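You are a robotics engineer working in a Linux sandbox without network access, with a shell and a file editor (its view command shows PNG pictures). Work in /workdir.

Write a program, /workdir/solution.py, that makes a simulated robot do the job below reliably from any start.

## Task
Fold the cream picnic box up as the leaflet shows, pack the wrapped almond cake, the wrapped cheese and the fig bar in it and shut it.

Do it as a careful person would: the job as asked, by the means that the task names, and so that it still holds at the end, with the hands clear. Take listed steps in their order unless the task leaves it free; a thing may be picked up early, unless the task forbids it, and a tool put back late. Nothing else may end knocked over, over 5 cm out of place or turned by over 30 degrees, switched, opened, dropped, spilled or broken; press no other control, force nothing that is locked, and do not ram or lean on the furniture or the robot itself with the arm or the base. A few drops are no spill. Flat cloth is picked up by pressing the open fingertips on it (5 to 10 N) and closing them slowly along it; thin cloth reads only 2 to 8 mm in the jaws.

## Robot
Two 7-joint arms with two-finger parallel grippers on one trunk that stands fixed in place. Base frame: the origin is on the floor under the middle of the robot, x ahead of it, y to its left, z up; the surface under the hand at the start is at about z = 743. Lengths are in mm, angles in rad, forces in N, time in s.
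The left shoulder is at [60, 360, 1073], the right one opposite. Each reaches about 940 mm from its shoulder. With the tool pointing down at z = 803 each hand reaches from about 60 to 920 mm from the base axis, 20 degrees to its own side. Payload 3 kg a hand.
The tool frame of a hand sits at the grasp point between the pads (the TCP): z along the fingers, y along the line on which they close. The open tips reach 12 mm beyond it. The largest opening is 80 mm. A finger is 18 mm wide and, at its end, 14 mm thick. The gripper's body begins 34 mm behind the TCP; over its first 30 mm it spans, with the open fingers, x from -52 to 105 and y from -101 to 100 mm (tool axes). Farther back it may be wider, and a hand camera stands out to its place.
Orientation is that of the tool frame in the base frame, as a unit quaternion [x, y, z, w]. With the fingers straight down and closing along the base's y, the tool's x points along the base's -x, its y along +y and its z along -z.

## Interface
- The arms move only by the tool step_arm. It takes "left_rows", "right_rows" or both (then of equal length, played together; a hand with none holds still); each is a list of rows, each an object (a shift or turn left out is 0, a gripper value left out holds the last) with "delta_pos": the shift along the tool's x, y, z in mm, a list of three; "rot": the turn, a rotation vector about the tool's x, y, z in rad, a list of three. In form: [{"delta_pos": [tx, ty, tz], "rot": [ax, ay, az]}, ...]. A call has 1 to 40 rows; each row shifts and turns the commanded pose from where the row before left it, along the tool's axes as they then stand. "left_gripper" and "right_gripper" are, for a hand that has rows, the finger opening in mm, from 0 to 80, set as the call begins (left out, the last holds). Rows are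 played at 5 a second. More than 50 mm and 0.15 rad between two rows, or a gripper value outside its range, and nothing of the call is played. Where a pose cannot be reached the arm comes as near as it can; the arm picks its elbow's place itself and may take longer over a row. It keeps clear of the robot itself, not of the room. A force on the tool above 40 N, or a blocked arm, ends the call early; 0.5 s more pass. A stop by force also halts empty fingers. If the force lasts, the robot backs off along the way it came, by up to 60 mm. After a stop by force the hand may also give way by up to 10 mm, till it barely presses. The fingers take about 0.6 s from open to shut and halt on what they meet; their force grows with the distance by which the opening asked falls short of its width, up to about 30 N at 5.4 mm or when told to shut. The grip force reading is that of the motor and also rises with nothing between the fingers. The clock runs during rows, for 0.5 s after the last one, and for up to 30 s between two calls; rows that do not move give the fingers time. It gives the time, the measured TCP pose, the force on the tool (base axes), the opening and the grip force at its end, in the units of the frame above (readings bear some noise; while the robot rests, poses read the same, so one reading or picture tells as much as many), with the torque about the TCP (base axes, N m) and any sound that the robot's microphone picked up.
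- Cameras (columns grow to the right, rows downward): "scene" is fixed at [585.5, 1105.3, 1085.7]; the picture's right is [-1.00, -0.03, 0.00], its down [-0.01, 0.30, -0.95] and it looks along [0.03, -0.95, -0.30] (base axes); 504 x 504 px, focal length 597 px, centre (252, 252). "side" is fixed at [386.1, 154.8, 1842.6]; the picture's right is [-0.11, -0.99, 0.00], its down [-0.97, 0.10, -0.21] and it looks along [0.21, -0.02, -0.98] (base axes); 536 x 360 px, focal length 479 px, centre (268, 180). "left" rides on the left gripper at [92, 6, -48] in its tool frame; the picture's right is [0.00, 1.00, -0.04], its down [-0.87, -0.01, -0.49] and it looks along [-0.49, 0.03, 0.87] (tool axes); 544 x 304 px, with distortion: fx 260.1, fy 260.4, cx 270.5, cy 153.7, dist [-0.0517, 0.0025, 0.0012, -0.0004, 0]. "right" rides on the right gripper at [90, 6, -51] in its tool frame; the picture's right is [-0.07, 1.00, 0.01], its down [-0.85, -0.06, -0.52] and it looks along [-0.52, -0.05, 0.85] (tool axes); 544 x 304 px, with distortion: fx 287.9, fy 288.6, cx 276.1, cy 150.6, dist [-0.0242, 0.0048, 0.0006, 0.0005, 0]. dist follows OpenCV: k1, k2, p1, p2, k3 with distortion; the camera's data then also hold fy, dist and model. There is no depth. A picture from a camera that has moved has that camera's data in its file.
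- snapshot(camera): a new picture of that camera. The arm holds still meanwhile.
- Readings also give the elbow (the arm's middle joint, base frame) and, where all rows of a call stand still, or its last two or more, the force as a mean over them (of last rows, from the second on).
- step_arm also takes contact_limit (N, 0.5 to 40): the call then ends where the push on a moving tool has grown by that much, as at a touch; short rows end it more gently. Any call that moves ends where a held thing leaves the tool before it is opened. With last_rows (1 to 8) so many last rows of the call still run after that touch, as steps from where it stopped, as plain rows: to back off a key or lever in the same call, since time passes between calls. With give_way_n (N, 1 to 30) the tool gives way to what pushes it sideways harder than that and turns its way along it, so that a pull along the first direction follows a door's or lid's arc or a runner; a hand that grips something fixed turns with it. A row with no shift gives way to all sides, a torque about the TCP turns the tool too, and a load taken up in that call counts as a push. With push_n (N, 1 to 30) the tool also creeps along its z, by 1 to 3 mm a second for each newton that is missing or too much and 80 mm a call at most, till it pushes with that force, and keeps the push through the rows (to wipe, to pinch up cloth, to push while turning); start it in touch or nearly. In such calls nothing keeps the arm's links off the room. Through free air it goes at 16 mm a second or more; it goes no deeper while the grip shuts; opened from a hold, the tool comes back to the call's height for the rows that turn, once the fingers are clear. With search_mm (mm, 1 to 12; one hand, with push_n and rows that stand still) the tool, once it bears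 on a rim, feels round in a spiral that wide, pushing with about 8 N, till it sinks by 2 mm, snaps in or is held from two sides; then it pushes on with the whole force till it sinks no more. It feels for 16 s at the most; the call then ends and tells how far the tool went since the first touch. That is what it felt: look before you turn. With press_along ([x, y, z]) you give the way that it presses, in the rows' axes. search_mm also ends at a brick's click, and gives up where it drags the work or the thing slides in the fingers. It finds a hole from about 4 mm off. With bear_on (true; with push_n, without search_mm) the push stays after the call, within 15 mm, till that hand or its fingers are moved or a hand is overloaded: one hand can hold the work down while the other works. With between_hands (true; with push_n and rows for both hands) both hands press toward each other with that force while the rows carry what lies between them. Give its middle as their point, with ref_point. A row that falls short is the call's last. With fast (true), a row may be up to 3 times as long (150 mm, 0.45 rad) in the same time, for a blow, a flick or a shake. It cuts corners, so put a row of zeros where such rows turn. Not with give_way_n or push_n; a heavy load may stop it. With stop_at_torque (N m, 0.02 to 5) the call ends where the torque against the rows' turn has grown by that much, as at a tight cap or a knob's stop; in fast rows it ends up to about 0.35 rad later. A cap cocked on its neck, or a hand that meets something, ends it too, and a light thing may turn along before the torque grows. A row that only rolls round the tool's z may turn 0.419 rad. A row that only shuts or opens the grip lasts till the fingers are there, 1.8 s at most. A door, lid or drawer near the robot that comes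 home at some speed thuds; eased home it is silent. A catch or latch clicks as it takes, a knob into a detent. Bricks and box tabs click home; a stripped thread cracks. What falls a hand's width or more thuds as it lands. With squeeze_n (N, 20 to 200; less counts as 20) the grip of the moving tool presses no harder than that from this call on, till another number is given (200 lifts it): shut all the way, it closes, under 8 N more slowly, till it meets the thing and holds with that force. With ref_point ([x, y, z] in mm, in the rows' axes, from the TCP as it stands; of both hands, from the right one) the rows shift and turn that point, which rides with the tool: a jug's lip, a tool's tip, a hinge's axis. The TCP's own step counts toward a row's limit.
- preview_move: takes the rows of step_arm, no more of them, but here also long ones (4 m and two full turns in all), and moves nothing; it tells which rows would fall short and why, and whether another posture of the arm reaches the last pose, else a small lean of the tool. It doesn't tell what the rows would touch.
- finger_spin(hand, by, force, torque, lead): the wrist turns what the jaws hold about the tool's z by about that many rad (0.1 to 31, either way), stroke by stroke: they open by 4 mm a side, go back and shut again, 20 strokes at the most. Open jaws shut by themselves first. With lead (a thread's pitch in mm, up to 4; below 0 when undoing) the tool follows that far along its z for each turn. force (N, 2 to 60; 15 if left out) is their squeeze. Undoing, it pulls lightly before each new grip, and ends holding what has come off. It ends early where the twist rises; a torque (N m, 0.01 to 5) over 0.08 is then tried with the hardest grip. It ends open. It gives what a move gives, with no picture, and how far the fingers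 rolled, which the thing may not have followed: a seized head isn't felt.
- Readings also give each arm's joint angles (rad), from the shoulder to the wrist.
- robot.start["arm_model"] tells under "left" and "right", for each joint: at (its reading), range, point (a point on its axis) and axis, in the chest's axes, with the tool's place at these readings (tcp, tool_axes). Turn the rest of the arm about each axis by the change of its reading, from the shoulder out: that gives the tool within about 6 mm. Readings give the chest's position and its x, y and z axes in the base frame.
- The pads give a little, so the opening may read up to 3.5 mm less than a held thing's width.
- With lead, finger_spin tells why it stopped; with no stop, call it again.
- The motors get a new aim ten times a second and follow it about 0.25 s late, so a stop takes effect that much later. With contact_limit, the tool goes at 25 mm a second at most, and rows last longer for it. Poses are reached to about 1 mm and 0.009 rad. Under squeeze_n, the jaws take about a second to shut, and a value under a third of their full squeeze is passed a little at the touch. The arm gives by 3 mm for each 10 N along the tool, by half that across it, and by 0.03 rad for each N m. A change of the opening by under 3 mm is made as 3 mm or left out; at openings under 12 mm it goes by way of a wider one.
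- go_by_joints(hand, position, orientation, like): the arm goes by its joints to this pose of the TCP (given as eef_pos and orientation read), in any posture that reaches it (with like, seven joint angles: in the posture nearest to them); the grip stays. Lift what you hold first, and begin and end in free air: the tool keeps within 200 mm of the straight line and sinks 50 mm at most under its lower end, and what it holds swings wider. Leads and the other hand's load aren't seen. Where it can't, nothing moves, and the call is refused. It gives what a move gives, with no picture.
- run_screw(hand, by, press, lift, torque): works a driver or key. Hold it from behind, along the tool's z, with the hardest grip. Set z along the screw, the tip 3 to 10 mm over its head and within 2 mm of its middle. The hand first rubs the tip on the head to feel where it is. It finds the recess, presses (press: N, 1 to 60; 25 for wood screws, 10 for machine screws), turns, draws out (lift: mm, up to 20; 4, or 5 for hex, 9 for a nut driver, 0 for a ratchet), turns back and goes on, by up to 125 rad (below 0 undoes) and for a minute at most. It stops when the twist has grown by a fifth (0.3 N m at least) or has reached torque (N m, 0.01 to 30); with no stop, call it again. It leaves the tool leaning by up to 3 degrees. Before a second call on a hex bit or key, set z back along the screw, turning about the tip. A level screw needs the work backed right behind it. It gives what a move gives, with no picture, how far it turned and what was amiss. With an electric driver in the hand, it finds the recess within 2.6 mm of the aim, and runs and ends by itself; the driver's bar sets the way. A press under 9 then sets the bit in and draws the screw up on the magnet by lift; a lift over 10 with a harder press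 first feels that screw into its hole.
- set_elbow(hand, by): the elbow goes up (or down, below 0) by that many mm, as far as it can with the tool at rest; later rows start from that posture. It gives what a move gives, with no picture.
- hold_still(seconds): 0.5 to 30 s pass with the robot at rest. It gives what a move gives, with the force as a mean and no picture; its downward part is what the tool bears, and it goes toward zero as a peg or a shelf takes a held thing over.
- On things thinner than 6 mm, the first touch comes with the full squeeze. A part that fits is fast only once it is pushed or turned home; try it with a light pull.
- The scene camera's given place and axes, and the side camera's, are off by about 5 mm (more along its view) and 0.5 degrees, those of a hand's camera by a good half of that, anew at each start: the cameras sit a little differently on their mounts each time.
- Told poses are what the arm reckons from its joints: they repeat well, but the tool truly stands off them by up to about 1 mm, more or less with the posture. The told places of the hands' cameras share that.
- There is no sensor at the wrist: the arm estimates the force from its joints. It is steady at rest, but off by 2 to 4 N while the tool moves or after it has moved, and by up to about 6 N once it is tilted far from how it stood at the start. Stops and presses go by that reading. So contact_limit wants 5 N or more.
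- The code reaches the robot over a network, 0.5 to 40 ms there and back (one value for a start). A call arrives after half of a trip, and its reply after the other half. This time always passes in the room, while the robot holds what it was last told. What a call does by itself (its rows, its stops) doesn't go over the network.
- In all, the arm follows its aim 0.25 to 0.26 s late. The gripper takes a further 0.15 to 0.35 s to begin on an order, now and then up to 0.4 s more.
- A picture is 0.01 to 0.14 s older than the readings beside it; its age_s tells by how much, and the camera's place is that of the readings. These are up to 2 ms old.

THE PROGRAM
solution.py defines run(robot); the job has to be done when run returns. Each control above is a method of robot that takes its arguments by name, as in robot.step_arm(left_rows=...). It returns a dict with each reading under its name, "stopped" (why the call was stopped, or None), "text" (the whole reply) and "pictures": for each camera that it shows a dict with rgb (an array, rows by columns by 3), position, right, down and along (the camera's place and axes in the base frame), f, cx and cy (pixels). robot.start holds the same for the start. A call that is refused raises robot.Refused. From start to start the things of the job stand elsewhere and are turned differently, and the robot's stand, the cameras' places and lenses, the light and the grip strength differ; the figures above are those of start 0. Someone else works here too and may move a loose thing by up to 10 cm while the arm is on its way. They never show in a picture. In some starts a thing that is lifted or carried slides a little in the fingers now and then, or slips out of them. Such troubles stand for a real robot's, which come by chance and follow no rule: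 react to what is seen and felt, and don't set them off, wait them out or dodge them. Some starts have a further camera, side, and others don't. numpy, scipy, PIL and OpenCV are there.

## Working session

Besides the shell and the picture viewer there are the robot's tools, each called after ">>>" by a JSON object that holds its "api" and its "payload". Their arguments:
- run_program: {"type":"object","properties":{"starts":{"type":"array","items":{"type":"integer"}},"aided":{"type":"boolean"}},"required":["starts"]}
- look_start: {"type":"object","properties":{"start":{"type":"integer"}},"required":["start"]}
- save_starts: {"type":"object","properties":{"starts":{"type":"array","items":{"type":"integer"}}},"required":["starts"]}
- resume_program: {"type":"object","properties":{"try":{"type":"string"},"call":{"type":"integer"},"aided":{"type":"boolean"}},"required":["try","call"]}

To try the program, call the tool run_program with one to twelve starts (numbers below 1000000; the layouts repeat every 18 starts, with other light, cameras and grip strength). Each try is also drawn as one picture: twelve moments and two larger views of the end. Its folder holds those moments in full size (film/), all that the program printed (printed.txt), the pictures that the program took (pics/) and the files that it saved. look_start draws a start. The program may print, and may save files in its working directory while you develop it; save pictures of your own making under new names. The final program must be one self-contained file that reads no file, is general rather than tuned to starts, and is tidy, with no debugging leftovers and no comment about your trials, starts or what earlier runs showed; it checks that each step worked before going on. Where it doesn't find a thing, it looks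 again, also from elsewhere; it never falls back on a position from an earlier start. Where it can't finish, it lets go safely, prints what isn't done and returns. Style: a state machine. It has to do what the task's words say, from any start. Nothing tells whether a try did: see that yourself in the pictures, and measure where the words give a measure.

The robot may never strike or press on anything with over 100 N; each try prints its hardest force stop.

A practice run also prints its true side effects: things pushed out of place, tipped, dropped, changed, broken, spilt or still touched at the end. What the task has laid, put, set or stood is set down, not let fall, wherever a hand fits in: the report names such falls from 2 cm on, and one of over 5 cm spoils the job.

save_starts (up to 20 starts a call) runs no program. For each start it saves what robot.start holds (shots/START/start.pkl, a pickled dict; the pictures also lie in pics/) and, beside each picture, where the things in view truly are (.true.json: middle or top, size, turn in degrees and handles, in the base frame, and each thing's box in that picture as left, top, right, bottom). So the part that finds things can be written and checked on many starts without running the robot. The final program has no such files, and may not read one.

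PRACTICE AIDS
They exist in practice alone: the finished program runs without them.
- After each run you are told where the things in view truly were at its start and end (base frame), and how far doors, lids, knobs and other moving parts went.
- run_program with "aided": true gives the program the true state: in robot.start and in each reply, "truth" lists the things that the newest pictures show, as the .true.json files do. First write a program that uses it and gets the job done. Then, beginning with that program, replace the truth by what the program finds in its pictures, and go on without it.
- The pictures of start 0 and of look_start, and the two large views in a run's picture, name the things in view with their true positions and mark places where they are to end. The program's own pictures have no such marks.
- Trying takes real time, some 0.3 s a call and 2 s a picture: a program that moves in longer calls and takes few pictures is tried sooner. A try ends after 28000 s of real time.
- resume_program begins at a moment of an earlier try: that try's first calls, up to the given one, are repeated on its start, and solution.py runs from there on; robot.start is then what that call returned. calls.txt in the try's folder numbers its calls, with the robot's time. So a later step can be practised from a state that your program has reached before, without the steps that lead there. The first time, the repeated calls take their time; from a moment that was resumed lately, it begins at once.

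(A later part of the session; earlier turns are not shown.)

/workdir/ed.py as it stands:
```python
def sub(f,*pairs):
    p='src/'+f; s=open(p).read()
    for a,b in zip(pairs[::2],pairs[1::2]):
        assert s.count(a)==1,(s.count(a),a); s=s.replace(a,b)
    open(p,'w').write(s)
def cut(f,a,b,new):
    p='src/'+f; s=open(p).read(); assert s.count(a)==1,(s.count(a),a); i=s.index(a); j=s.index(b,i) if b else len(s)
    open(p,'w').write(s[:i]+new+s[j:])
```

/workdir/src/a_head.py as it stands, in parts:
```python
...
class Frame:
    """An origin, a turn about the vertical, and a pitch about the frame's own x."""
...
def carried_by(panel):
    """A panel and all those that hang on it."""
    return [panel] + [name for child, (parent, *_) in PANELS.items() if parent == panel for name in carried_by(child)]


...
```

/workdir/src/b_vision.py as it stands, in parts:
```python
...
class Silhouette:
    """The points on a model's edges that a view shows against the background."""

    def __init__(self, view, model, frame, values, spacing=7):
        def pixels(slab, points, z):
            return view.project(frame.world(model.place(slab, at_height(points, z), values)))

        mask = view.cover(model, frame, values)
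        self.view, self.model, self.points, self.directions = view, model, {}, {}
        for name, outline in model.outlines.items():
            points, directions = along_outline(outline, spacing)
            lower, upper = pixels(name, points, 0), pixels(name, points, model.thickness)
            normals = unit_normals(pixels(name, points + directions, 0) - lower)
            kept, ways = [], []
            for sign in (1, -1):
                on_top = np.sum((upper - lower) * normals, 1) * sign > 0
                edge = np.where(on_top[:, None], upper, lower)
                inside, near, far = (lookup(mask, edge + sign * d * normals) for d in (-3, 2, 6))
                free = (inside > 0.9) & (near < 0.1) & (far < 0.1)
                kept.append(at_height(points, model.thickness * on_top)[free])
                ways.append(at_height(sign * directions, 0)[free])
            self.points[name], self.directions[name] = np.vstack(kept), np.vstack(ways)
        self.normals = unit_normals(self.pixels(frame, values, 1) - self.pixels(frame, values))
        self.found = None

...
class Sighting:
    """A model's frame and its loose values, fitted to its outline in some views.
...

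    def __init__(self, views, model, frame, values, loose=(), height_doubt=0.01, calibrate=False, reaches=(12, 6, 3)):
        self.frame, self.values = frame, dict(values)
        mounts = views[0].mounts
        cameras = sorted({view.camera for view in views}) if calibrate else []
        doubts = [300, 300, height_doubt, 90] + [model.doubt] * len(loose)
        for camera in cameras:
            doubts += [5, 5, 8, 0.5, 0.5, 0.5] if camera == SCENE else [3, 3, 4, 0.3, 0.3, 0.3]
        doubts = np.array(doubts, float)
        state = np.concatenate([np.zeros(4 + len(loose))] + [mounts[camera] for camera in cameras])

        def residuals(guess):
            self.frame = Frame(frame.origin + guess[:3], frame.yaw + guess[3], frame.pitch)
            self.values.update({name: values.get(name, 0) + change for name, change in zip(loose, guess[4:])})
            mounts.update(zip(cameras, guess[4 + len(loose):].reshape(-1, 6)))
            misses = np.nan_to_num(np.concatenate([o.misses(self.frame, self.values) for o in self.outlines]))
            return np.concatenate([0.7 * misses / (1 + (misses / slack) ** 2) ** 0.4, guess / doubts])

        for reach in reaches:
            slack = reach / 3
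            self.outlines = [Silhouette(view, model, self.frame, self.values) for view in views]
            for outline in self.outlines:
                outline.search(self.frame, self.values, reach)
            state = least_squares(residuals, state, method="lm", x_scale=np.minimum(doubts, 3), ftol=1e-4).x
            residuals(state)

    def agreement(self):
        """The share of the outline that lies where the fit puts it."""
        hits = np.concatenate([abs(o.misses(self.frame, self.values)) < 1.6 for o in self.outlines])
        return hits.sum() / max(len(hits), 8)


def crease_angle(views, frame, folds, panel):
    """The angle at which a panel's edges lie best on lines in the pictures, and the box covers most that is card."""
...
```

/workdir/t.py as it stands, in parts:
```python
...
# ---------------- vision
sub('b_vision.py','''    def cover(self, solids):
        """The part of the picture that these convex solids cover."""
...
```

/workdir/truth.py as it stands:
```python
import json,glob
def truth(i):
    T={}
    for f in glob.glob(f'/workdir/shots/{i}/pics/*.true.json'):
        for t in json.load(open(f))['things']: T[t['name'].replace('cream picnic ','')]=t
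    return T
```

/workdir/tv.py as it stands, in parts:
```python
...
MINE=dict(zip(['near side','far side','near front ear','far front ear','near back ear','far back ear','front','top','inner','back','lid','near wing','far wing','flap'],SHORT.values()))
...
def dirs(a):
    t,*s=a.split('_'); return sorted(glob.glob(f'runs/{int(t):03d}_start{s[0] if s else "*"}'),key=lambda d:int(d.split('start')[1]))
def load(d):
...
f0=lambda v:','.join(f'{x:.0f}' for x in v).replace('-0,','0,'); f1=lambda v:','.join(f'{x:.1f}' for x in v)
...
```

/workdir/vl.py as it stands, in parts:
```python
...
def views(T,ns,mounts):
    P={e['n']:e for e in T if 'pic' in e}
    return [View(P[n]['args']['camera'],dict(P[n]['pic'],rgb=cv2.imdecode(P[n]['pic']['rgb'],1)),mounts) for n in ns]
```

```bash
cd /workdir && sed -n 284,390p src/e_job.py; cat tv.py sv.py
```

```text
        return "check_lid" if self.locked else "check_tray"

    def fold_ear(self, hand, ear, top):
        """Sweep an ear inward past square with the shut fingers, and let its crease set."""
        side, _, (_, end, _), _ = PANELS[ear]
        sign, wall = PANELS[side][2][0], self.folds[side]

        def behind(angle, height=30):
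            x = SIDE_X + 27 * cosd(wall) + 15 * cosd(angle) - 36 * sind(angle)
            y = EAR_Y + 36 * cosd(angle) + 15 * sind(angle)
            yaw = np.interp(angle, (-25, 60), (20, 90)) if sign > 0 else 90      # narrow on the leaflet's side
            return self.box.pose((sign * x, end * y, height), rot(X, -10 * end) @ rot(Z, -yaw * end))

        self.arms.go(hand, behind(-30, 90), gap=0, free=True)
        self.arms.go(hand, *[behind(a) for a in sweep(-30, top, 8)], step=20)
        self.folds[ear] = 0.575 * top
        self.arms.wait(4)
        self.arms.go(hand, *[behind(a) for a in sweep(top, 50, 18)], behind(50, 100), step=20)

    def fold_back_ears(self):
        self.pinch(RIGHT, self.near_grip(110), self.near_grip())
        for ear in self.short_of(BACK_EARS, 83):
            self.fold_ear(LEFT, ear, BACK_EARS[ear])
        self.release(RIGHT)
        return "check_tray"

    # ---- the front wall

    def hold_tray(self):
        self.pinch(LEFT, self.far_grip(110), self.far_grip())
        self.folds["far side"] = 80
        return "check_front" if "front" in self.folds else "fold_front_ears"

    def check_front(self):
        target = self.box.world((-20, -110, 30))
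        views = [self.look({RIGHT: (target, self.box.yaw + yaw)}, 290, 40)[0] for yaw in (90, 20)]
        self.measure(views + [self.view(SCENE)], "front", "top", *FRONT_EARS)
        if self.folds["front"] > 35:
            return "roll_front"
        return "fold_front_ears" if self.short_of(FRONT_EARS, 58) else "raise_front"

    def fold_front_ears(self):
        for ear in self.short_of(FRONT_EARS, 58):
            self.fold_ear(RIGHT, ear, FRONT_EARS[ear])
        return "check_front"

    def raise_front(self):
        """Lift the tray by its far wall, slip a finger under the front wall's edge and swing it up."""
        def pad(y, z):
            return self.box.pose((55, y, z), rot(X, 25), (0, -22, -4))

        def under(angle, reach):
            return pad(*folded("front", (0, FRONT_Y - reach, 0), {"front": angle})[1:])

        self.arms.go(RIGHT, pad(-226, 100), gap=44, free=True)
        self.arms.go(LEFT, self.far_grip(lift=32), step=6)
        self.arms.go(RIGHT, pad(-226, 26), step=12)
        self.arms.go(RIGHT, pad(-211, 26), step=5)
        self.arms.move({LEFT: [self.far_grip(lift=lift) for lift in np.linspace(32, 0, 8)],
                        RIGHT: [under(a, 109) for a in np.linspace(14, 22, 8)]})
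        self.arms.go(RIGHT, *[under(a, 107) for a in sweep(25, 92, 4)])
        self.folds.update(front=48)
        self.arms.wait(3)
        self.arms.go(RIGHT, *[under(a, 108) for a in sweep(88, 46, 6)], pad(-190, 76), pad(-200, 130))
        return "check_front"

    def roll_front(self):
        """Push the front wall up and roll it over, one finger keeping the near side wall upright."""
        def straddle(x, y, z, tilt):
            return self.box.pose((x + 80 * sind(40) * cosd(tilt), y, z), rot(Z, 40) @ rot(X, -tilt), (-FINGER_HALF, -40, 12))

        def rising(angle):
            return straddle(-128, -110 - 109 * cosd(angle), 109 * sind(angle) - 14, np.interp(angle, (50, 80), (20, 37)))

        def rolling(angle):
            reach = np.interp(angle, (50, 95), (43, 55))
            _, y, z = folded("top", (0, TOP_Y - reach, 0), {"front": 90, "top": angle})
            return straddle(-99.3, y, z, max(2, np.degrees(np.arcsin((z - 46) / 80))))

        self.arms.move({LEFT: [self.far_grip(lean=1)], RIGHT: [straddle(-128, -205, 150, 20)]}, step=25)
        if self.folds["top"] < 25:
            self.arms.go(RIGHT, straddle(-128, -205, 66, 20), step=25, free=True)
            self.arms.go(RIGHT, *[rising(a) for a in sweep(50, 90, 5)], straddle(-128, -106, 95, 37))
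        else:
            self.arms.go(RIGHT, straddle(-128, -150, 95, 37), straddle(-128, -106, 95, 37), step=15)
        self.arms.go(RIGHT, straddle(-99, -104, 95, 37), step=5)
        self.folds.update(front=52, top=55, inner=45)
        self.arms.go(RIGHT, *[rolling(a) for a in sweep(6, 102, 6)])

        position, axes = self.arms.aim[RIGHT]
        x, y, z = self.box.local(position + axes @ (0, -46.5, 12))

        def pinning(yaw, gap=80):
            return self.box.pose((x, y, z), rot(Z, yaw), (0, -gap / 2 - 6.5, 12))

        def astride(y, z, tilt):
            return self.box.pose((x, y, z), rot(X, tilt) @ RIM_TURN)

        self.arms.go(RIGHT, *[pinning(yaw) for yaw in sweep(47, 180, 7.5)])
        for gap in np.linspace(80, y + 98, 7)[1:]:
            self.arms.go(RIGHT, pinning(180, gap), gap=gap)
        self.arms.go(RIGHT, astride(y / 2 - 57.5, 32, -6), step=3)
        self.arms.go(RIGHT, astride(-94, 24, -10), gap=30)
        return "lock_front"

    def lock_front(self):
        """Pinch the rolled wall, rock the hand to drive its tabs down, and press them home with the palm."""
"""tv.py try[_start] [from to | state]: trace viewer"""
import sys,glob,pickle,numpy as np,cv2,re
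from scipy.spatial.transform import Rotation as Rot
SHORT={'left side':'L','right side':'R','left front ear':'LF','right front ear':'RF','left back ear':'LB','right back ear':'RB','front wall':'F','wall top':'T','inner wall':'I','back wall':'B','lid':'Lid','left lid wing':'LW','right lid wing':'RW','lid flap':'Fl'}
MINE=dict(zip(['near side','far side','near front ear','far front ear','near back ear','far back ear','front','top','inner','back','lid','near wing','far wing','flap'],SHORT.values()))
FOOD={'wrapped almond cake':'cake','wrapped cheese':'cheese','fig bar':'fig'}
def dirs(a):
    t,*s=a.split('_'); return sorted(glob.glob(f'runs/{int(t):03d}_start{s[0] if s else "*"}'),key=lambda d:int(d.split('start')[1]))
def load(d):
    T=pickle.load(open(d+'/trace.pkl','rb')); W={}; last={}
    for e in T:
        if e['kind']=='call':
            last={**last,**e['last']}; e['last']=last; t={x['name'].replace('cream picnic box ',''):x for x in last.get('truth') or []}; W=dict(W)
            for k,v in SHORT.items():
                if k in t: W[v]=t[k]['now']
            for k,v in FOOD.items():
                if k in t: W[v]=t[k]
            if 'cream picnic box' in t:
                b=t['cream picnic box']; M={'left side':(-96.5,0),'right side':(96.5,0),'front wall':(0,-101.6),'back wall':(0,101.5)}
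                m=np.array([(0,0)]+[v for k,v in M.items() if k in t])@[1,1j]; w=np.array([b['centre'][:2]]+[t[k]['pivot'][:2] for k in M if k in t])@[1,1j]; y=b['yaw']
                if len(m)>2: y+=np.clip((np.degrees(np.angle(np.sum((w-w.mean())*np.conj(m-m.mean()))))-y+180)%360-180,-.5,.5)
                o=w.mean()-np.exp(1j*np.radians(y))*m.mean(); W['box']=np.array([o.real,o.imag,b['centre'][2]-1.6,y]); W['tilt']=b['tilt']
        e['W']=W
    return T
f0=lambda v:','.join(f'{x:.0f}' for x in v).replace('-0,','0,'); f1=lambda v:','.join(f'{x:.1f}' for x in v)
def events(e):
    o=[]
    for ln in e['last']['text'].split('\n'):
        if ln.startswith('heard'): o.append(ln)
        if 'out of reach' in ln: o.append('SHORT '+ln[0]+' '+re.sub(r' \(1 is at the shoulder\)','',ln[ln.index('(')+1:])[:70])
    if e['last'].get('stopped'): o.append('STOP '+e['last']['stopped'][11:90].split(';')[0].split('(the')[0])
    return o
def brief(d):
    T=load(d); o=[d[5:]]; peak=0
    for e in T:
        W=e['W']
        if e['kind']=='state':
            if peak>30: o.append(f'F{peak:.0f}')
            peak=0; o.append(f"|{e['state']}@{e['n']}")
        elif e['kind']=='call':
            o+=[f"[{e['n']} {x}]" for x in events(e) if not('held thing' in x and e['stack'][0][0]=='pick_food')]; peak=max(peak,*[np.linalg.norm(e['last'].get(h+'_ft_force',0)) for h in ('left','right')])
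        elif e['kind']=='print': o.append('<<'+e['text']+'>>')
        elif e['kind']=='text' and '-q' not in sys.argv: o.append(e['text'])
        elif e['kind']=='moved' and '-q' not in sys.argv: o.append(f"m{e['here']*100:.0f}/{e['best']*100:.0f}")
        elif e['kind']=='food' and len(e['views'])<4 and '-q' not in sys.argv: o.append(f"a{e['agree']*100:.0f}")
        elif e['kind']=='food' and len(e['views'])>3 and '-q' not in sys.argv:
            t=W[{'fig bar':'fig','almond cake':'cake'}.get(e['name'],e['name'])]; c=e['frame'][0]-t['centre']+(0,0,t['size'][2]/2)
            o.append(f"({e['name'][:3]} {f0(c)} {(e['frame'][1]-t['yaw']+90)%180-90:.0f}d s{f1(e['size']-t['size'])} a{e['agree']*100:.0f})")
        elif e['kind']=='sight' and 'box' in W and len(e['views'])>1 and '-q' not in sys.argv:
            err=np.r_[e['box'][0],e['box'][1]]-W['box']
            o.append(f"({f0(err[:3])+f',{err[3]:.1f}'} a{e['agree']*100:.0f}"+''.join(f" {MINE[k]}{e['folds'][k]:.0f}/{W.get(MINE[k],np.nan):.0f}" for k in e['loose'] if k in MINE)+')')
    o.append('END '+' '.join(f"{k}={W[k]:.0f}" for k in SHORT.values() if k in W and abs(W[k])>1))
    if 'box' in W:
        B=Rot.from_euler('z',W['box'][3],degrees=True).as_matrix()
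        o+=[f"{k}({f0((W[k]['centre']-W['box'][:3])@B)})" for k in FOOD.values() if k in W]
    print(*o)
def full(d,sel):
    T=load(d); shown={}; st=None
    for e in T:
        if e['kind']=='state': st=e['state']
        on=st in sel or (sel[0].isdigit() and int(sel[0])<=e['n']<=int(sel[1]))
        if e['kind']=='print' and on: print('<<',e['text'])
        if e['kind']!='call' or e['name']=='snapshot' or 'box' not in e: continue
        W=e['W']; B=Rot.from_euler('z',e['box'][1],degrees=True).as_matrix(); l=e['last']; o=[e['n'],f"{e['stack'][-1][0][:6]}:{e['stack'][-1][1]}"]
        for h in ('left','right'):
            F=np.array(l[h+'_ft_force'])@B
            if h+'_rows' in e['args'] or np.linalg.norm(F)>7:
                p=(np.array(l[h+'_eef_pos'])+Rot.from_quat(l[h+'_orientation']).apply((0,0,12))-e['box'][0])@B
                o.append(f"{h[0].upper()}({f0(p[:2])},{p[2]:.1f})F({f0(F)})"+(f"g{e['args'][h+'_gripper']:.1f}>{l[h+'_finger_gap']}/{l[h+'_gripper_force']}" if h+'_gripper' in e['args'] else ''))
        now={k:f"{W[k]:.0f}".replace('-0','0') for k in SHORT.values() if k in W}
        if 'box' in W: now['box']=f0(W['box'])+f"/{W['tilt']}"
        for k in FOOD.values():
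            if k in W: now[k]=f0(W[k]['centre'])+f"/{W[k]['yaw']:.0f}/{W[k]['tilt']}"
        o+=[f'{k}={v}' for k,v in now.items() if v!=shown.get(k,'0')]; shown=now
        if on: print(*o,*events(e))
if __name__=='__main__':
    A=[a for a in sys.argv[1:] if a[0]!='-']
    for d in dirs(A[0]): full(d,A[1:]) if A[1:] else brief(d)
from tv import *
for d in dirs(sys.argv[1]):
    T=load(d); C=[e for e in T if e['kind']=='call' and e['name']!='snapshot']
    for i,e in enumerate(C):
        if e['stack'][0][0]==sys.argv[2] and e['name']=='hold_still':
            o=[d[5:]]; a,b=('R','L') if 'sides' in sys.argv[2] else ('RW','LW')
            o.append(f"rest {C[i-5]['W'][a]:.0f}/{C[i-5]['W'][b]:.0f}")
            for c in (C[i-2],e):
                W=c['W']; l=c['last']; B=Rot.from_euler('z',c['box'][1],degrees=True).as_matrix()
                P=[(np.array(l[h+'_eef_pos'])+Rot.from_quat(l[h+'_orientation']).apply((s*8.6,0,12))-c['box'][0])@B for h,s in(('left',1),('right',-1))]
                F=[np.array(l[h+'_ft_force'])@B for h in('left','right')]
                o.append(f"| {W[a]:.0f}/{W[b]:.0f} dx{((W['box'][:3]-c['box'][0])@B)[0]:.0f} "+' '.join(f"({p[0]:.0f},{p[2]:.0f})F{f[0]:.0f},{f[2]:.0f}" for p,f in zip(P,F)))
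            print(*o)
```

```bash
cd /workdir && cp -r src src_062 && cat vl.py && python3 - <<'E'
from ed import *
sub('b_vision.py',
'''    """The points on a model's edges that a view shows against the background."""

    def __init__(self, view, model, frame, values, spacing=7):''','''    """The points on a model's edges that a view shows against the background, but for those of the ignored slabs."""

    def __init__(self, view, model, frame, values, ignored=(), spacing=7):''',
'''free = (inside > 0.9) & (near < 0.1) & (far < 0.1)''','''free = (inside > 0.9) & (near < 0.1) & (far < 0.1) & (name not in ignored)''',
'''    def __init__(self, views, model, frame, values, loose=(), height_doubt=0.01, calibrate=False, reaches=(12, 6, 3)):''',
'''    def __init__(self, views, model, frame, values, loose=(), ignored=(), height_doubt=0.01, calibrate=False,
                 reaches=(12, 6, 3)):''',
'''Silhouette(view, model, self.frame, self.values) for''','''Silhouette(view, model, self.frame, self.values, ignored) for''')
E
ls runs | tail -30
```

```text
import pickle,time,sys,glob
exec(''.join(open(f).read() for f in sorted(glob.glob('src/[a-y]_*.py'))))
from truth import truth
from tv import load,dirs,MINE,f0,f1
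np.set_printoptions(precision=1,suppress=True,linewidth=200)
def views(T,ns,mounts):
    P={e['n']:e for e in T if 'pic' in e}
    return [View(P[n]['args']['camera'],dict(P[n]['pic'],rgb=cv2.imdecode(P[n]['pic']['rgb'],1)),mounts) for n in ns]
055_start9
056_start1
056_start11
056_start2
056_start3
056_start4
056_start5
056_start6
056_start7
057_start2
058_start111
058_start112
058_start113
058_start116
058_start121
058_start125
059_start112
059_start116
059_start121
060_start121
061_start180
061_start181
061_start182
061_start188
061_start190
061_start192
061_start193
061_start194
061_start195
062_start195
```

```bash
cd /workdir && cat > m1.py <<'E'
from vl import *
def old(V,box,folds,panels):
    frame = Sighting(V, BOX, box, folds, reaches=(20, 10, 5)).frame
    for p in panels: folds[p]=crease_angle(V,frame,folds,p)
    return Sighting(V,BOX,frame,folds,[p for p in panels if not p.endswith('ear')],reaches=(8,4,3))
def new(V,box,folds,panels):
    ign=[n for p in panels for n in carried_by(p)]
    frame = Sighting(V, BOX, box, folds, ignored=ign, reaches=(28,14,7,4)).frame
    for p in panels: folds[p]=crease_angle(V,frame,folds,p)
    return Sighting(V,BOX,frame,folds,[p for p in panels if not p.endswith('ear')],reaches=(8,4,3))
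for d in dirs(sys.argv[1]):
    T=load(d)
    for e in T:
        if e['kind']!='measure': continue
        W=e['W']; o=[d[9:],e['state'],e['n']]
        V=views(T,e['views'],e['mounts'])
        for f in (old,new):
            S=f(V,Frame(*e['box0']),dict(e['folds0']),e['panels'])
            err=np.r_[S.frame.origin,S.frame.yaw]-W['box']
            o.append(f"| {f0(err[:2])},{err[3]:.1f} a{S.agreement()*100:.0f}"+''.join(f" {MINE[k]}{S.values[k]:.0f}/{W[MINE[k]]:.0f}" for k in e['panels'] if abs(S.values[k]-W[MINE[k]])>3))
        print(*o,flush=True)
E
time python3 m1.py 61
```

```text
real	0m1.132s
user	0m1.111s
sys	0m0.137s
```

```bash
cd /workdir && python3 - <<'E'
s=open('m1.py').read()
s=s.replace('''        if e['kind']!='measure': continue
''','''        if e['kind']=='state': M=pickle.loads(e['memory'])['job']
        if e['kind']=='sight' and e['state'].startswith('check') and not any(x['kind']=='measure' for x in T): e=dict(e,kind='measure',box0=M['box'][1:3],folds0=M['folds'],panels=e['loose'])
        if e['kind']!='measure': continue
''')
open('m1.py','w').write(s)
E
(python3 m1.py 61_18* > /tmp/a.txt &  python3 m1.py 61_19* > /tmp/b.txt; wait); cat /tmp/a.txt /tmp/b.txt | sed 's/start//; s/check_//'
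```

```text
180 tray 29 | 1,1,-0.1 a94 R30/33 | 1,1,-0.1 a94 R30/33
180 tray 46 | 3,1,0.5 a92 | 3,1,0.4 a92
180 tray 63 | 2,1,0.3 a89 | 2,1,0.3 a89
180 tray 81 | 0,0,0.1 a89 RB95/92 | 0,0,0.1 a89
180 front 98 | 1,-0,-0.0 a77 | 1,-0,-0.0 a77 LF68/72
180 front 111 | -1,1,-0.5 a73 | -1,1,-0.5 a73 LF68/72 RF72/77
180 tray 157 | -1,1,-0.2 a73 RB105/92 LB90/97 | -1,1,-0.2 a72 RB95/92
180 front 166 | 12,5,-1.3 a24 T12/76 LF105/90 | 13,0,0.9 a14 F54/90 LF102/90 RF105/90
180 tray 175 | 0,0,-0.1 a79 | 0,0,-0.1 a79
180 front 184 | 9,5,-2.2 a23 T6/76 LF105/90 RF95/90 | 9,5,-2.0 a23 T11/76 LF105/90 RF95/90
180 tray 195 | 0,-0,-0.2 a78 | 0,-0,-0.2 a79
180 front 204 | 7,3,-2.5 a22 T9/76 LF105/90 RF98/90 | 13,4,-0.8 a20 T10/76 LF105/90 RF95/90
180 tray 213 | 0,0,-0.2 a78 | 0,0,-0.2 a78
181 tray 31 | 0,2,-0.3 a93 L33/36 | 0,2,-0.3 a93 L33/36
181 tray 48 | 0,1,-0.2 a88 | 0,1,-0.2 a88
181 tray 65 | 0,1,-0.3 a85 | 0,1,-0.3 a85
181 tray 83 | -1,1,-0.0 a84 RB100/96 LB95/92 | -1,1,-0.0 a84 RB100/96 LB95/92
181 front 100 | 0,1,0.0 a58 T4/0 | 0,1,0.0 a58 T4/0
181 front 113 | 0,-1,-0.1 a54 F42/46 T12/1 LF80/74 RF82/78 | 1,-0,-0.1 a53 F41/46 T13/1 LF70/74
181 lid 155 | 0,-1,-0.2 a92 | 0,-1,-0.2 a92
181 lid 177 | 0,-1,0.1 a86 B27/0 | 0,-1,0.1 a87 B27/0
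181 lid 195 | 0,-2,0.2 a84 | 0,-2,0.2 a84
181 lid 213 | 0,-2,-0.0 a84 | 0,-2,0.0 a84
181 lid 432 | 0,-2,-0.0 a87 | 0,-2,-0.0 a87
181 lid 449 | 0,-1,0.1 a73 B38/33 Fl36/59 | 0,-1,-0.3 a71 B39/33 Fl18/59 RW93/89
181 lid 464 | 0,-1,-0.3 a74 B28/15 RW95/89 | 0,-1,-0.3 a74 B28/15 Fl63/59 RW95/89
181 lid 479 | 0,-1,-0.1 a73 B29/16 RW95/89 | 0,-1,-0.1 a73 B29/16 RW95/89
181 lid 494 | 0,-1,-0.2 a69 B28/17 Fl44/68 RW93/89 | 0,-1,-0.2 a70 B28/17 Fl59/68 RW93/89
182 tray 29 | 0,2,-0.1 a93 L33/36 | 0,2,-0.1 a93 L33/36
182 tray 46 | 0,2,0.1 a73 | 0,2,0.1 a73
182 tray 64 | 0,2,-0.1 a68 | 0,2,-0.1 a69
182 tray 82 | 0,2,0.0 a71 LB98/94 | 0,2,0.0 a71 LB98/94
182 front 99 | 1,1,-0.0 a52 T5/0 LF68/72 | 1,1,-0.0 a52 T5/0
182 front 112 | 0,-0,0.1 a55 F41/47 T15/1 LF78/72 RF82/78 | 0,-1,0.1 a51
182 lid 160 | 0,0,0.1 a90 | 0,0,0.1 a90
182 lid 182 | 0,0,0.0 a82 B27/0 | 0,0,0.0 a82 B27/0
182 lid 202 | 0,-0,0.2 a76 LW32/36 | 0,-0,0.2 a76 LW32/36
182 lid 219 | 0,0,-0.0 a81 | 0,0,-0.0 a82
182 lid 422 | 0,0,-0.1 a78 Fl58/54 | 0,0,-0.1 a79 Fl58/54
188 tray 35 | 0,4,0.3 a86 R30/34 | 0,4,0.3 a86 R30/34
188 tray 51 | 0,4,-0.2 a59 L53/48 RB0/-4 | 2,5,0.2 a76 RB0/-4
188 tray 67 | -11,3,-1.2 a50 R65/83 L75/52 RB0/-4 | 1,4,0.4 a70 RB0/-4
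188 tray 83 | -4,5,-0.7 a59 R77/83 L62/52 RB0/-5 | 0,5,0.1 a75 RB0/-5
188 tray 100 | -7,5,-1.2 a57 R74/83 L68/54 RB0/-5 | 0,6,0.0 a78 RB0/-5
190 tray 34 | 2,3,0.1 a89 | 2,3,0.1 a89
190 tray 51 | 2,5,0.1 a84 | 2,5,0.1 a84
190 tray 69 | 2,3,-0.2 a82 LB95/92 | 2,3,-0.2 a82 LB98/92
190 front 86 | 1,3,-0.0 a55 T4/0 | 1,3,-0.0 a56 T4/0 LF68/72 RF70/74
190 front 99 | 2,3,-0.0 a55 | 2,3,-0.0 a56 LF68/72
190 lid 143 | 2,2,0.3 a92 LW-3/0 | 2,2,0.3 a92 LW-3/0
190 lid 165 | 5,-1,0.4 a81 B27/0 | 5,-1,0.4 a81 B27/0
190 lid 183 | 4,-1,0.4 a77 | 4,-1,0.3 a77
190 lid 200 | 5,-1,0.2 a77 | 5,-1,0.3 a77
190 lid 217 | 1,3,-0.0 a77 | 4,-1,-0.1 a79
190 lid 408 | 5,-1,0.1 a80 | 5,-1,0.0 a80
190 lid 423 | 141,-59,48.4 a13 B23/36 Fl10/39 RW39/90 LW-11/100 | 133,-53,74.8 a9 B14/36 Fl75/39 RW-11/90 LW38/100
190 lid 430 | 127,-49,45.0 a10 B31/36 Fl-6/39 RW33/90 LW0/100 | 108,-174,-11.9 a20 B55/36 Fl115/39 RW14/90 LW34/100
190 lid 437 | 100,-52,41.2 a18 B28/36 Fl17/39 RW39/90 LW29/100 | 209,-88,81.4 a17 B5/36 Fl34/39 RW12/90 LW104/100
190 lid 444 | 76,-86,31.3 a16 B32/36 Fl-18/39 RW40/90 LW23/100 | 60,-82,20.1 a14 B32/36 Fl2/39 RW42/90 LW20/100
190 lid 451 | 76,-89,29.2 a12 B32/36 Fl-1/39 RW-1/90 LW96/100 | 50,-79,0.2 a17 B30/36 RW105/90 LW22/100
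190 lid 458 | 78,-91,25.5 a12 B32/36 Fl-12/39 RW1/90 LW11/100 | -7,-58,0.3 a30 B32/36 RW96/90 LW42/100
190 lid 465 | 79,-94,24.7 a14 B29/36 Fl-2/39 RW1/90 LW16/100 | 3,2,0.1 a62 B48/36 Fl11/39 RW101/90 LW34/100
190 lid 472 | 78,-96,24.7 a14 B29/36 Fl-3/39 RW6/90 LW24/100 | 3,3,-0.1 a57 B48/36 Fl10/39 RW99/90 LW37/100
190 lid 479 | 78,-96,24.4 a14 B29/36 Fl1/39 RW6/90 LW16/100 | 62,-9,0.3 a30 B48/36 Fl20/39 RW10/90 LW44/100
190 lid 486 | 74,-90,22.5 a12 B30/36 Fl-2/39 RW94/90 LW20/100 | 63,-10,0.1 a28 B48/36 Fl20/39 RW9/90 LW45/100
190 lid 493 | 67,-84,17.5 a14 B32/36 Fl-7/39 RW103/90 LW11/100 | 63,-10,0.1 a28 B48/36 Fl20/39 RW9/90 LW45/100
192 tray 32 | -1,2,0.0 a94 L34/38 | -1,2,0.0 a94 L34/38
192 tray 49 | -1,2,-0.1 a91 | -1,2,-0.1 a91
192 tray 68 | -1,3,-0.2 a88 | -1,3,-0.2 a88
192 tray 86 | -1,2,0.0 a90 RB98/93 | -1,2,0.0 a90 RB98/93 LB98/94
192 front 103 | 0,1,-0.2 a65 | 0,1,-0.2 a64 LF68/72 RF72/76
192 front 116 | 0,2,-0.2 a70 T6/1 | 0,2,-0.2 a71 T6/1 LF68/72
192 lid 165 | -2,2,-0.2 a90 LW-2/1 | -2,2,-0.2 a90 LW-2/1
192 lid 187 | -1,-1,-0.1 a81 B27/0 | -1,-1,-0.1 a81 B27/0
192 lid 205 | -1,-1,-0.1 a84 | -1,-1,-0.1 a84
192 lid 222 | -1,-1,-0.2 a79 | -1,-1,-0.2 a79
192 lid 422 | -1,-1,-0.2 a81 | -1,-1,-0.2 a81
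192 lid 436 | -1,-1,-0.4 a74 B44/56 Fl64/60 | -1,-1,-0.4 a74 B44/56 Fl64/60
192 lid 450 | -1,-1,0.1 a56 B45/55 Fl44/60 | -1,-1,0.0 a71 B45/55 Fl66/60
192 lid 465 | -1,-1,0.1 a69 B46/54 Fl68/60 | -1,-1,0.1 a69 B46/54 Fl68/60
192 lid 479 | 0,-1,0.0 a53 B47/54 Fl12/60 | 0,-1,0.0 a53 B47/54 Fl11/60
193 tray 34 | -1,2,0.1 a68 | -1,2,0.1 a69
193 tray 51 | 0,1,0.3 a83 | 0,1,0.3 a83
193 tray 68 | -1,1,0.5 a81 | -1,1,0.5 a81
193 tray 86 | -1,2,0.2 a73 | -1,2,0.2 a74
193 tray 104 | -1,1,0.0 a75 RB98/94 LB98/94 | -1,1,0.0 a75 RB98/94 LB98/94
193 front 121 | -1,0,0.0 a45 | -1,0,0.0 a46 LF70/73
193 front 134 | 0,-0,0.1 a60 LF70/73 RF75/78 | 0,-0,0.1 a61 LF70/73 RF75/78
193 lid 183 | 0,-0,0.2 a81 LW-3/1 | 0,-0,0.2 a82 LW-3/1
193 lid 205 | 0,-1,0.2 a78 B28/0 Fl46/54 RW-6/0 LW-6/1 | 0,-1,0.1 a78 B28/0 Fl46/54 RW-6/0 LW-6/1
193 lid 223 | 0,-0,0.2 a80 | 0,-0,0.3 a80
193 lid 240 | -1,-0,-0.1 a84 | -1,-0,-0.1 a84
193 lid 433 | -1,-0,0.0 a85 | -1,-0,0.0 a85
193 lid 447 | -1,0,-0.1 a80 B36/30 Fl63/59 RW92/89 | -1,0,-0.1 a80 B36/30 Fl63/59 RW92/89
193 lid 461 | 0,-0,-0.1 a79 B14/49 Fl62/59 RW94/89 | 0,-0,-0.1 a79 B14/49 Fl62/59 RW93/89
193 lid 473 | 0,-1,0.0 a78 B14/4 Fl62/59 RW93/89 | 0,-1,0.0 a78 B14/4 Fl62/59 RW93/89 LW84/88
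193 lid 489 | 0,0,0.2 a75 B31/20 Fl62/59 RW94/89 LW56/88 | 0,0,0.1 a76 B31/20 Fl62/59 RW94/89 LW56/88
193 lid 505 | -1,1,-0.0 a71 B35/24 Fl36/62 RW95/89 LW52/88 | -1,1,-0.0 a75 B35/24 Fl67/62 RW95/89 LW52/88
194 tray 32 | -1,2,0.0 a90 | -1,2,0.0 a90
194 tray 49 | 0,2,0.0 a94 | 0,2,0.0 a94
194 tray 67 | 0,2,-0.1 a91 | 0,2,-0.1 a91
194 tray 85 | -1,1,0.3 a92 | -1,1,0.3 a92
194 front 102 | 0,1,-0.0 a67 T4/0 | 0,1,-0.0 a67 T4/0
194 front 115 | 0,1,0.2 a59 | 0,1,0.2 a59
194 lid 156 | -1,1,0.2 a90 | -1,1,0.2 a91
194 lid 178 | 0,-0,0.1 a76 B29/0 Fl46/54 RW-6/0 LW15/1 | 0,0,0.2 a80 B27/0
194 lid 196 | 0,-0,0.2 a85 | 0,-0,0.2 a85
194 lid 214 | 0,0,0.1 a75 LW33/37 | 0,0,0.0 a76 LW34/37
194 lid 231 | -1,-0,0.1 a78 | -1,-0,0.1 a78
194 lid 248 | 0,-0,0.0 a86 | 0,-0,0.0 a87
194 lid 461 | 0,0,0.0 a86 | 0,0,0.0 a86
194 lid 476 | -1,1,-0.2 a76 B38/32 Fl64/59 RW91/88 LW90/100 | -1,1,-0.2 a76 B38/32 Fl64/59 RW91/88 LW90/100
194 lid 491 | 0,-0,-0.2 a73 B28/16 Fl63/59 RW93/88 LW115/100 | 0,-0,-0.2 a73 B28/16 Fl63/59 RW93/88 LW115/100
194 lid 506 | 0,0,0.1 a74 B30/17 Fl68/64 RW93/88 LW116/100 | 0,0,0.1 a74 B30/17 Fl68/64 RW93/88 LW116/100
194 lid 521 | -1,0,0.1 a75 B29/16 Fl70/66 RW93/88 LW115/100 | 0,0,0.1 a75 B29/16 Fl71/66 RW93/88 LW115/100
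195 tray 32 | 0,2,0.4 a95 | 0,2,0.4 a95
195 tray 48 | 0,2,0.1 a91 RB2/-1 | 0,2,0.1 a91 RB2/-1
195 tray 67 | 0,2,0.2 a91 | 0,2,0.2 a91
195 tray 85 | -1,2,0.2 a94 RB98/94 | -1,2,0.2 a94 RB98/94
195 front 102 | 0,1,0.1 a70 T4/0 | 0,2,0.1 a71 T3/0 LF68/72 RF72/76
195 front 115 | 0,1,-0.3 a67 | 0,1,-0.2 a68 LF68/72 RF72/78
195 lid 157 | 0,0,0.0 a92 | 0,0,0.0 a92
195 lid 179 | 0,-0,0.1 a85 B30/-0 Fl37/54 RW-10/0 LW-9/1 | 0,0,0.1 a81 B28/-0 Fl48/54 RW-4/0 LW-3/1
195 lid 197 | 0,0,0.2 a87 | 0,0,0.2 a87
195 lid 214 | 0,0,0.0 a86 | 0,0,0.0 a86
195 lid 446 | 0,0,-0.0 a84 | 0,0,0.0 a85
195 lid 461 | 0,-0,0.1 a75 B40/33 Fl52/59 | 0,-0,0.1 a75 B40/33 Fl52/59
195 lid 476 | 0,-0,0.3 a72 B41/33 Fl16/59 | 0,-0,0.4 a76 B41/33 Fl52/59
195 lid 493 | 0,-0,0.1 a72 B41/33 Fl15/59 | 0,-0,0.2 a75 B41/33 Fl52/59
195 lid 510 | 0,-1,0.4 a74 B41/33 Fl53/59 | 0,-0,0.4 a70 B40/33 Fl28/59
```

```bash
cd /workdir && cat > t1.py <<'E'
from vl import *
for d in dirs('61_188')+dirs('61_190')+dirs('61_194'):
    T=load(d); print(d)
    prev=None
    for e in T:
        if e['kind']=='call' and e['n']<14:
            l=e['last']; print(e['n'],e['name'],e['args'].get('camera',''),l['t'],l['left_eef_pos'],l['right_eef_pos'],e.get('pic',{}).get('age_s'))
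        if e['kind']=='sight' and e['n']<40: print('  sight',e['n'],np.r_[e['box'][0],e['box'][1]]-e['W']['box'],e['agree'],{k:v.round(1).tolist() for k,v in e['mounts'].items()})
E
python3 t1.py
```

```text
runs/061_start188Traceback (most recent call last):
  File "/workdir/t1.py", line 7, in <module>
    l=e['last']; print(e['n'],e['name'],e['args'].get('camera',''),l['t'],l['left_eef_pos'],l['right_eef_pos'],e.get('pic',{}).get('age_s'))
                                                                   ~^^^^^
KeyError: 't'
```

```bash
cd /workdir && sed -i "s/l\['t'\],l\['left_eef_pos'\],l\['right_eef_pos'\]/l.get('t'),l.get('left_eef_pos'),l.get('right_eef_pos')/" t1.py && python3 t1.py
```

```text
runs/061_start188
1 snapshot scene None None None 0.124
2 step_arm  3.8 [460.0, 287.1, 936.9] [559.6, -47.6, 939.6] None
3 snapshot left 3.8 [460.0, 287.1, 936.9] [559.6, -47.6, 939.6] 0.124
4 snapshot right 3.8 [460.0, 287.1, 936.9] [559.6, -47.6, 939.6] 0.106
5 snapshot scene 3.8 [460.0, 287.1, 936.9] [559.6, -47.6, 939.6] 0.123
6 step_arm  6.6 [320.4, 227.2, 960.0] [546.4, 36.8, 965.4] None
7 snapshot left 6.6 [320.4, 227.2, 960.0] [546.4, 36.8, 965.4] 0.112
8 snapshot right 6.6 [320.4, 227.2, 960.0] [546.4, 36.8, 965.4] 0.118
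9 snapshot scene 6.6 [320.4, 227.2, 960.0] [546.4, 36.8, 965.4] 0.101
  sight 9 [0.7 3.1 3.7 0.2] 0.8709677419354839 {'left': [0.0, 0.0, 0.0, 0.0, 0.0, 0.0], 'right': [0.0, 0.0, 0.0, 0.0, 0.0, 0.0], 'scene': [0.0, 0.0, 0.0, 0.0, 0.0, 0.0]}
10 step_arm  9.9 [465.9, 301.2, 948.4] [540.6, -88.0, 808.3] None
11 step_arm  11.4 [466.0, 301.2, 948.2] [473.3, -29.0, 767.5] None
12 step_arm  14.7 [663.6, 233.0, 768.8] [473.3, -29.0, 767.9] None
13 snapshot scene 14.7 [663.6, 233.0, 768.8] [473.3, -29.0, 767.9] 0.127
  sight 22 [0.2 3.3 0.8 0.2] 0.868515205724508 {'left': [-1.4, -0.0, -1.1, 0.2, -0.3, -0.4], 'right': [-0.3, 2.9, -0.7, 0.2, 0.1, -0.3], 'scene': [-1.8, -1.2, -2.3, -0.3, -0.5, 0.0]}
  sight 35 [0.5 4.  0.8 0.3] 0.8634751773049646 {'left': [-1.4, -1.7, 1.0, 0.2, -0.3, -0.4], 'right': [0.1, 1.3, 1.5, 0.3, 0.1, -0.3], 'scene': [-1.0, 0.7, -2.2, -0.4, -0.6, 0.0]}
runs/061_start190
1 snapshot scene None None None 0.086
2 step_arm  4.1 [592.9, 418.4, 956.1] [619.0, 32.6, 950.8] None
3 snapshot left 4.1 [592.9, 418.4, 956.1] [619.0, 32.6, 950.8] 0.093
4 snapshot right 4.1 [592.9, 418.4, 956.1] [619.0, 32.6, 950.8] 0.091
5 snapshot scene 4.1 [592.9, 418.4, 956.1] [619.0, 32.6, 950.8] 0.081
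6 step_arm  6.9 [466.7, 417.1, 979.1] [558.9, 77.3, 975.0] None
7 snapshot left 6.9 [466.7, 417.1, 979.1] [558.9, 77.3, 975.0] 0.109
8 snapshot right 6.9 [466.7, 417.1, 979.1] [558.9, 77.3, 975.0] 0.107
9 snapshot scene 6.9 [466.7, 417.1, 979.1] [558.9, 77.3, 975.0] 0.087
  sight 9 [2.  2.9 3.7 0. ] 0.9318936877076412 {'left': [0.0, 0.0, 0.0, 0.0, 0.0, 0.0], 'right': [0.0, 0.0, 0.0, 0.0, 0.0, 0.0], 'scene': [0.0, 0.0, 0.0, 0.0, 0.0, 0.0]}
10 step_arm  9.2 [634.2, 406.0, 953.7] [483.4, 39.2, 814.9] None
11 step_arm  10.7 [633.6, 406.4, 953.4] [460.6, 127.1, 773.3] None
12 step_arm  14.2 [761.6, 241.9, 774.3] [460.7, 126.8, 773.6] None
13 snapshot scene 14.2 [761.6, 241.9, 774.3] [460.7, 126.8, 773.6] 0.085
  sight 22 [2.  3.  0.7 0.1] 0.9305785123966942 {'left': [0.2, 4.0, 2.9, 0.4, 0.1, 0.1], 'right': [1.7, 4.5, -2.2, 0.3, 0.3, 0.2], 'scene': [0.7, -4.9, 2.4, -0.4, -0.1, 0.6]}
  sight 34 [1.5 2.6 0.7 0.1] 0.890625 {'left': [0.2, 2.4, 5.3, 0.4, 0.1, 0.0], 'right': [1.7, 3.4, 0.3, 0.4, 0.4, 0.2], 'scene': [1.7, -2.5, 3.2, -0.4, -0.2, 0.5]}
runs/061_start194
1 snapshot scene None None None 0.024
2 step_arm  4.2 [527.9, 528.0, 952.1] [523.4, 147.3, 933.1] None
3 snapshot left 4.2 [527.9, 528.0, 952.1] [523.4, 147.3, 933.1] 0.042
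4 snapshot right 4.2 [527.9, 528.0, 952.1] [523.4, 147.3, 933.1] 0.033
5 snapshot scene 4.2 [527.9, 528.0, 952.1] [523.4, 147.3, 933.1] 0.028
6 step_arm  7.0 [422.1, 525.0, 972.7] [475.2, 202.3, 956.7] None
7 snapshot left 7.0 [422.1, 525.0, 972.7] [475.2, 202.3, 956.7] 0.016
8 snapshot right 7.0 [422.1, 525.0, 972.7] [475.2, 202.3, 956.7] 0.03
9 snapshot scene 7.0 [422.1, 525.0, 972.7] [475.2, 202.3, 956.7] 0.035
  sight 9 [-0.7  2.   0.1  0.1] 0.9169000933706816 {'left': [0.0, 0.0, 0.0, 0.0, 0.0, 0.0], 'right': [0.0, 0.0, 0.0, 0.0, 0.0, 0.0], 'scene': [0.0, 0.0, 0.0, 0.0, 0.0, 0.0]}
10 step_arm  9.9 [586.3, 517.3, 952.7] [389.2, 173.8, 811.1] None
11 step_arm  11.4 [586.3, 517.2, 952.6] [377.3, 262.1, 772.5] None
12 step_arm  15.5 [693.6, 336.1, 771.7] [378.5, 261.5, 772.3] None
13 snapshot scene 15.5 [693.6, 336.1, 771.7] [378.5, 261.5, 772.3] 0.033
  sight 20 [-0.6  1.9  0.5  0.1] 0.9186155285313377 {'left': [-0.3, 2.3, -2.6, -0.0, 0.1, -0.1], 'right': [3.0, 1.2, 2.6, 0.1, 0.1, 0.1], 'scene': [-2.9, -1.7, -5.3, -0.1, 0.2, 0.5]}
  sight 32 [-0.6  2.4  0.5  0. ] 0.8961267605633803 {'left': [-0.4, 2.4, -2.9, -0.1, 0.2, -0.1], 'right': [2.9, 1.4, 2.3, 0.1, 0.1, 0.1], 'scene': [-2.9, -2.1, -5.4, -0.1, 0.2, 0.5]}
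```

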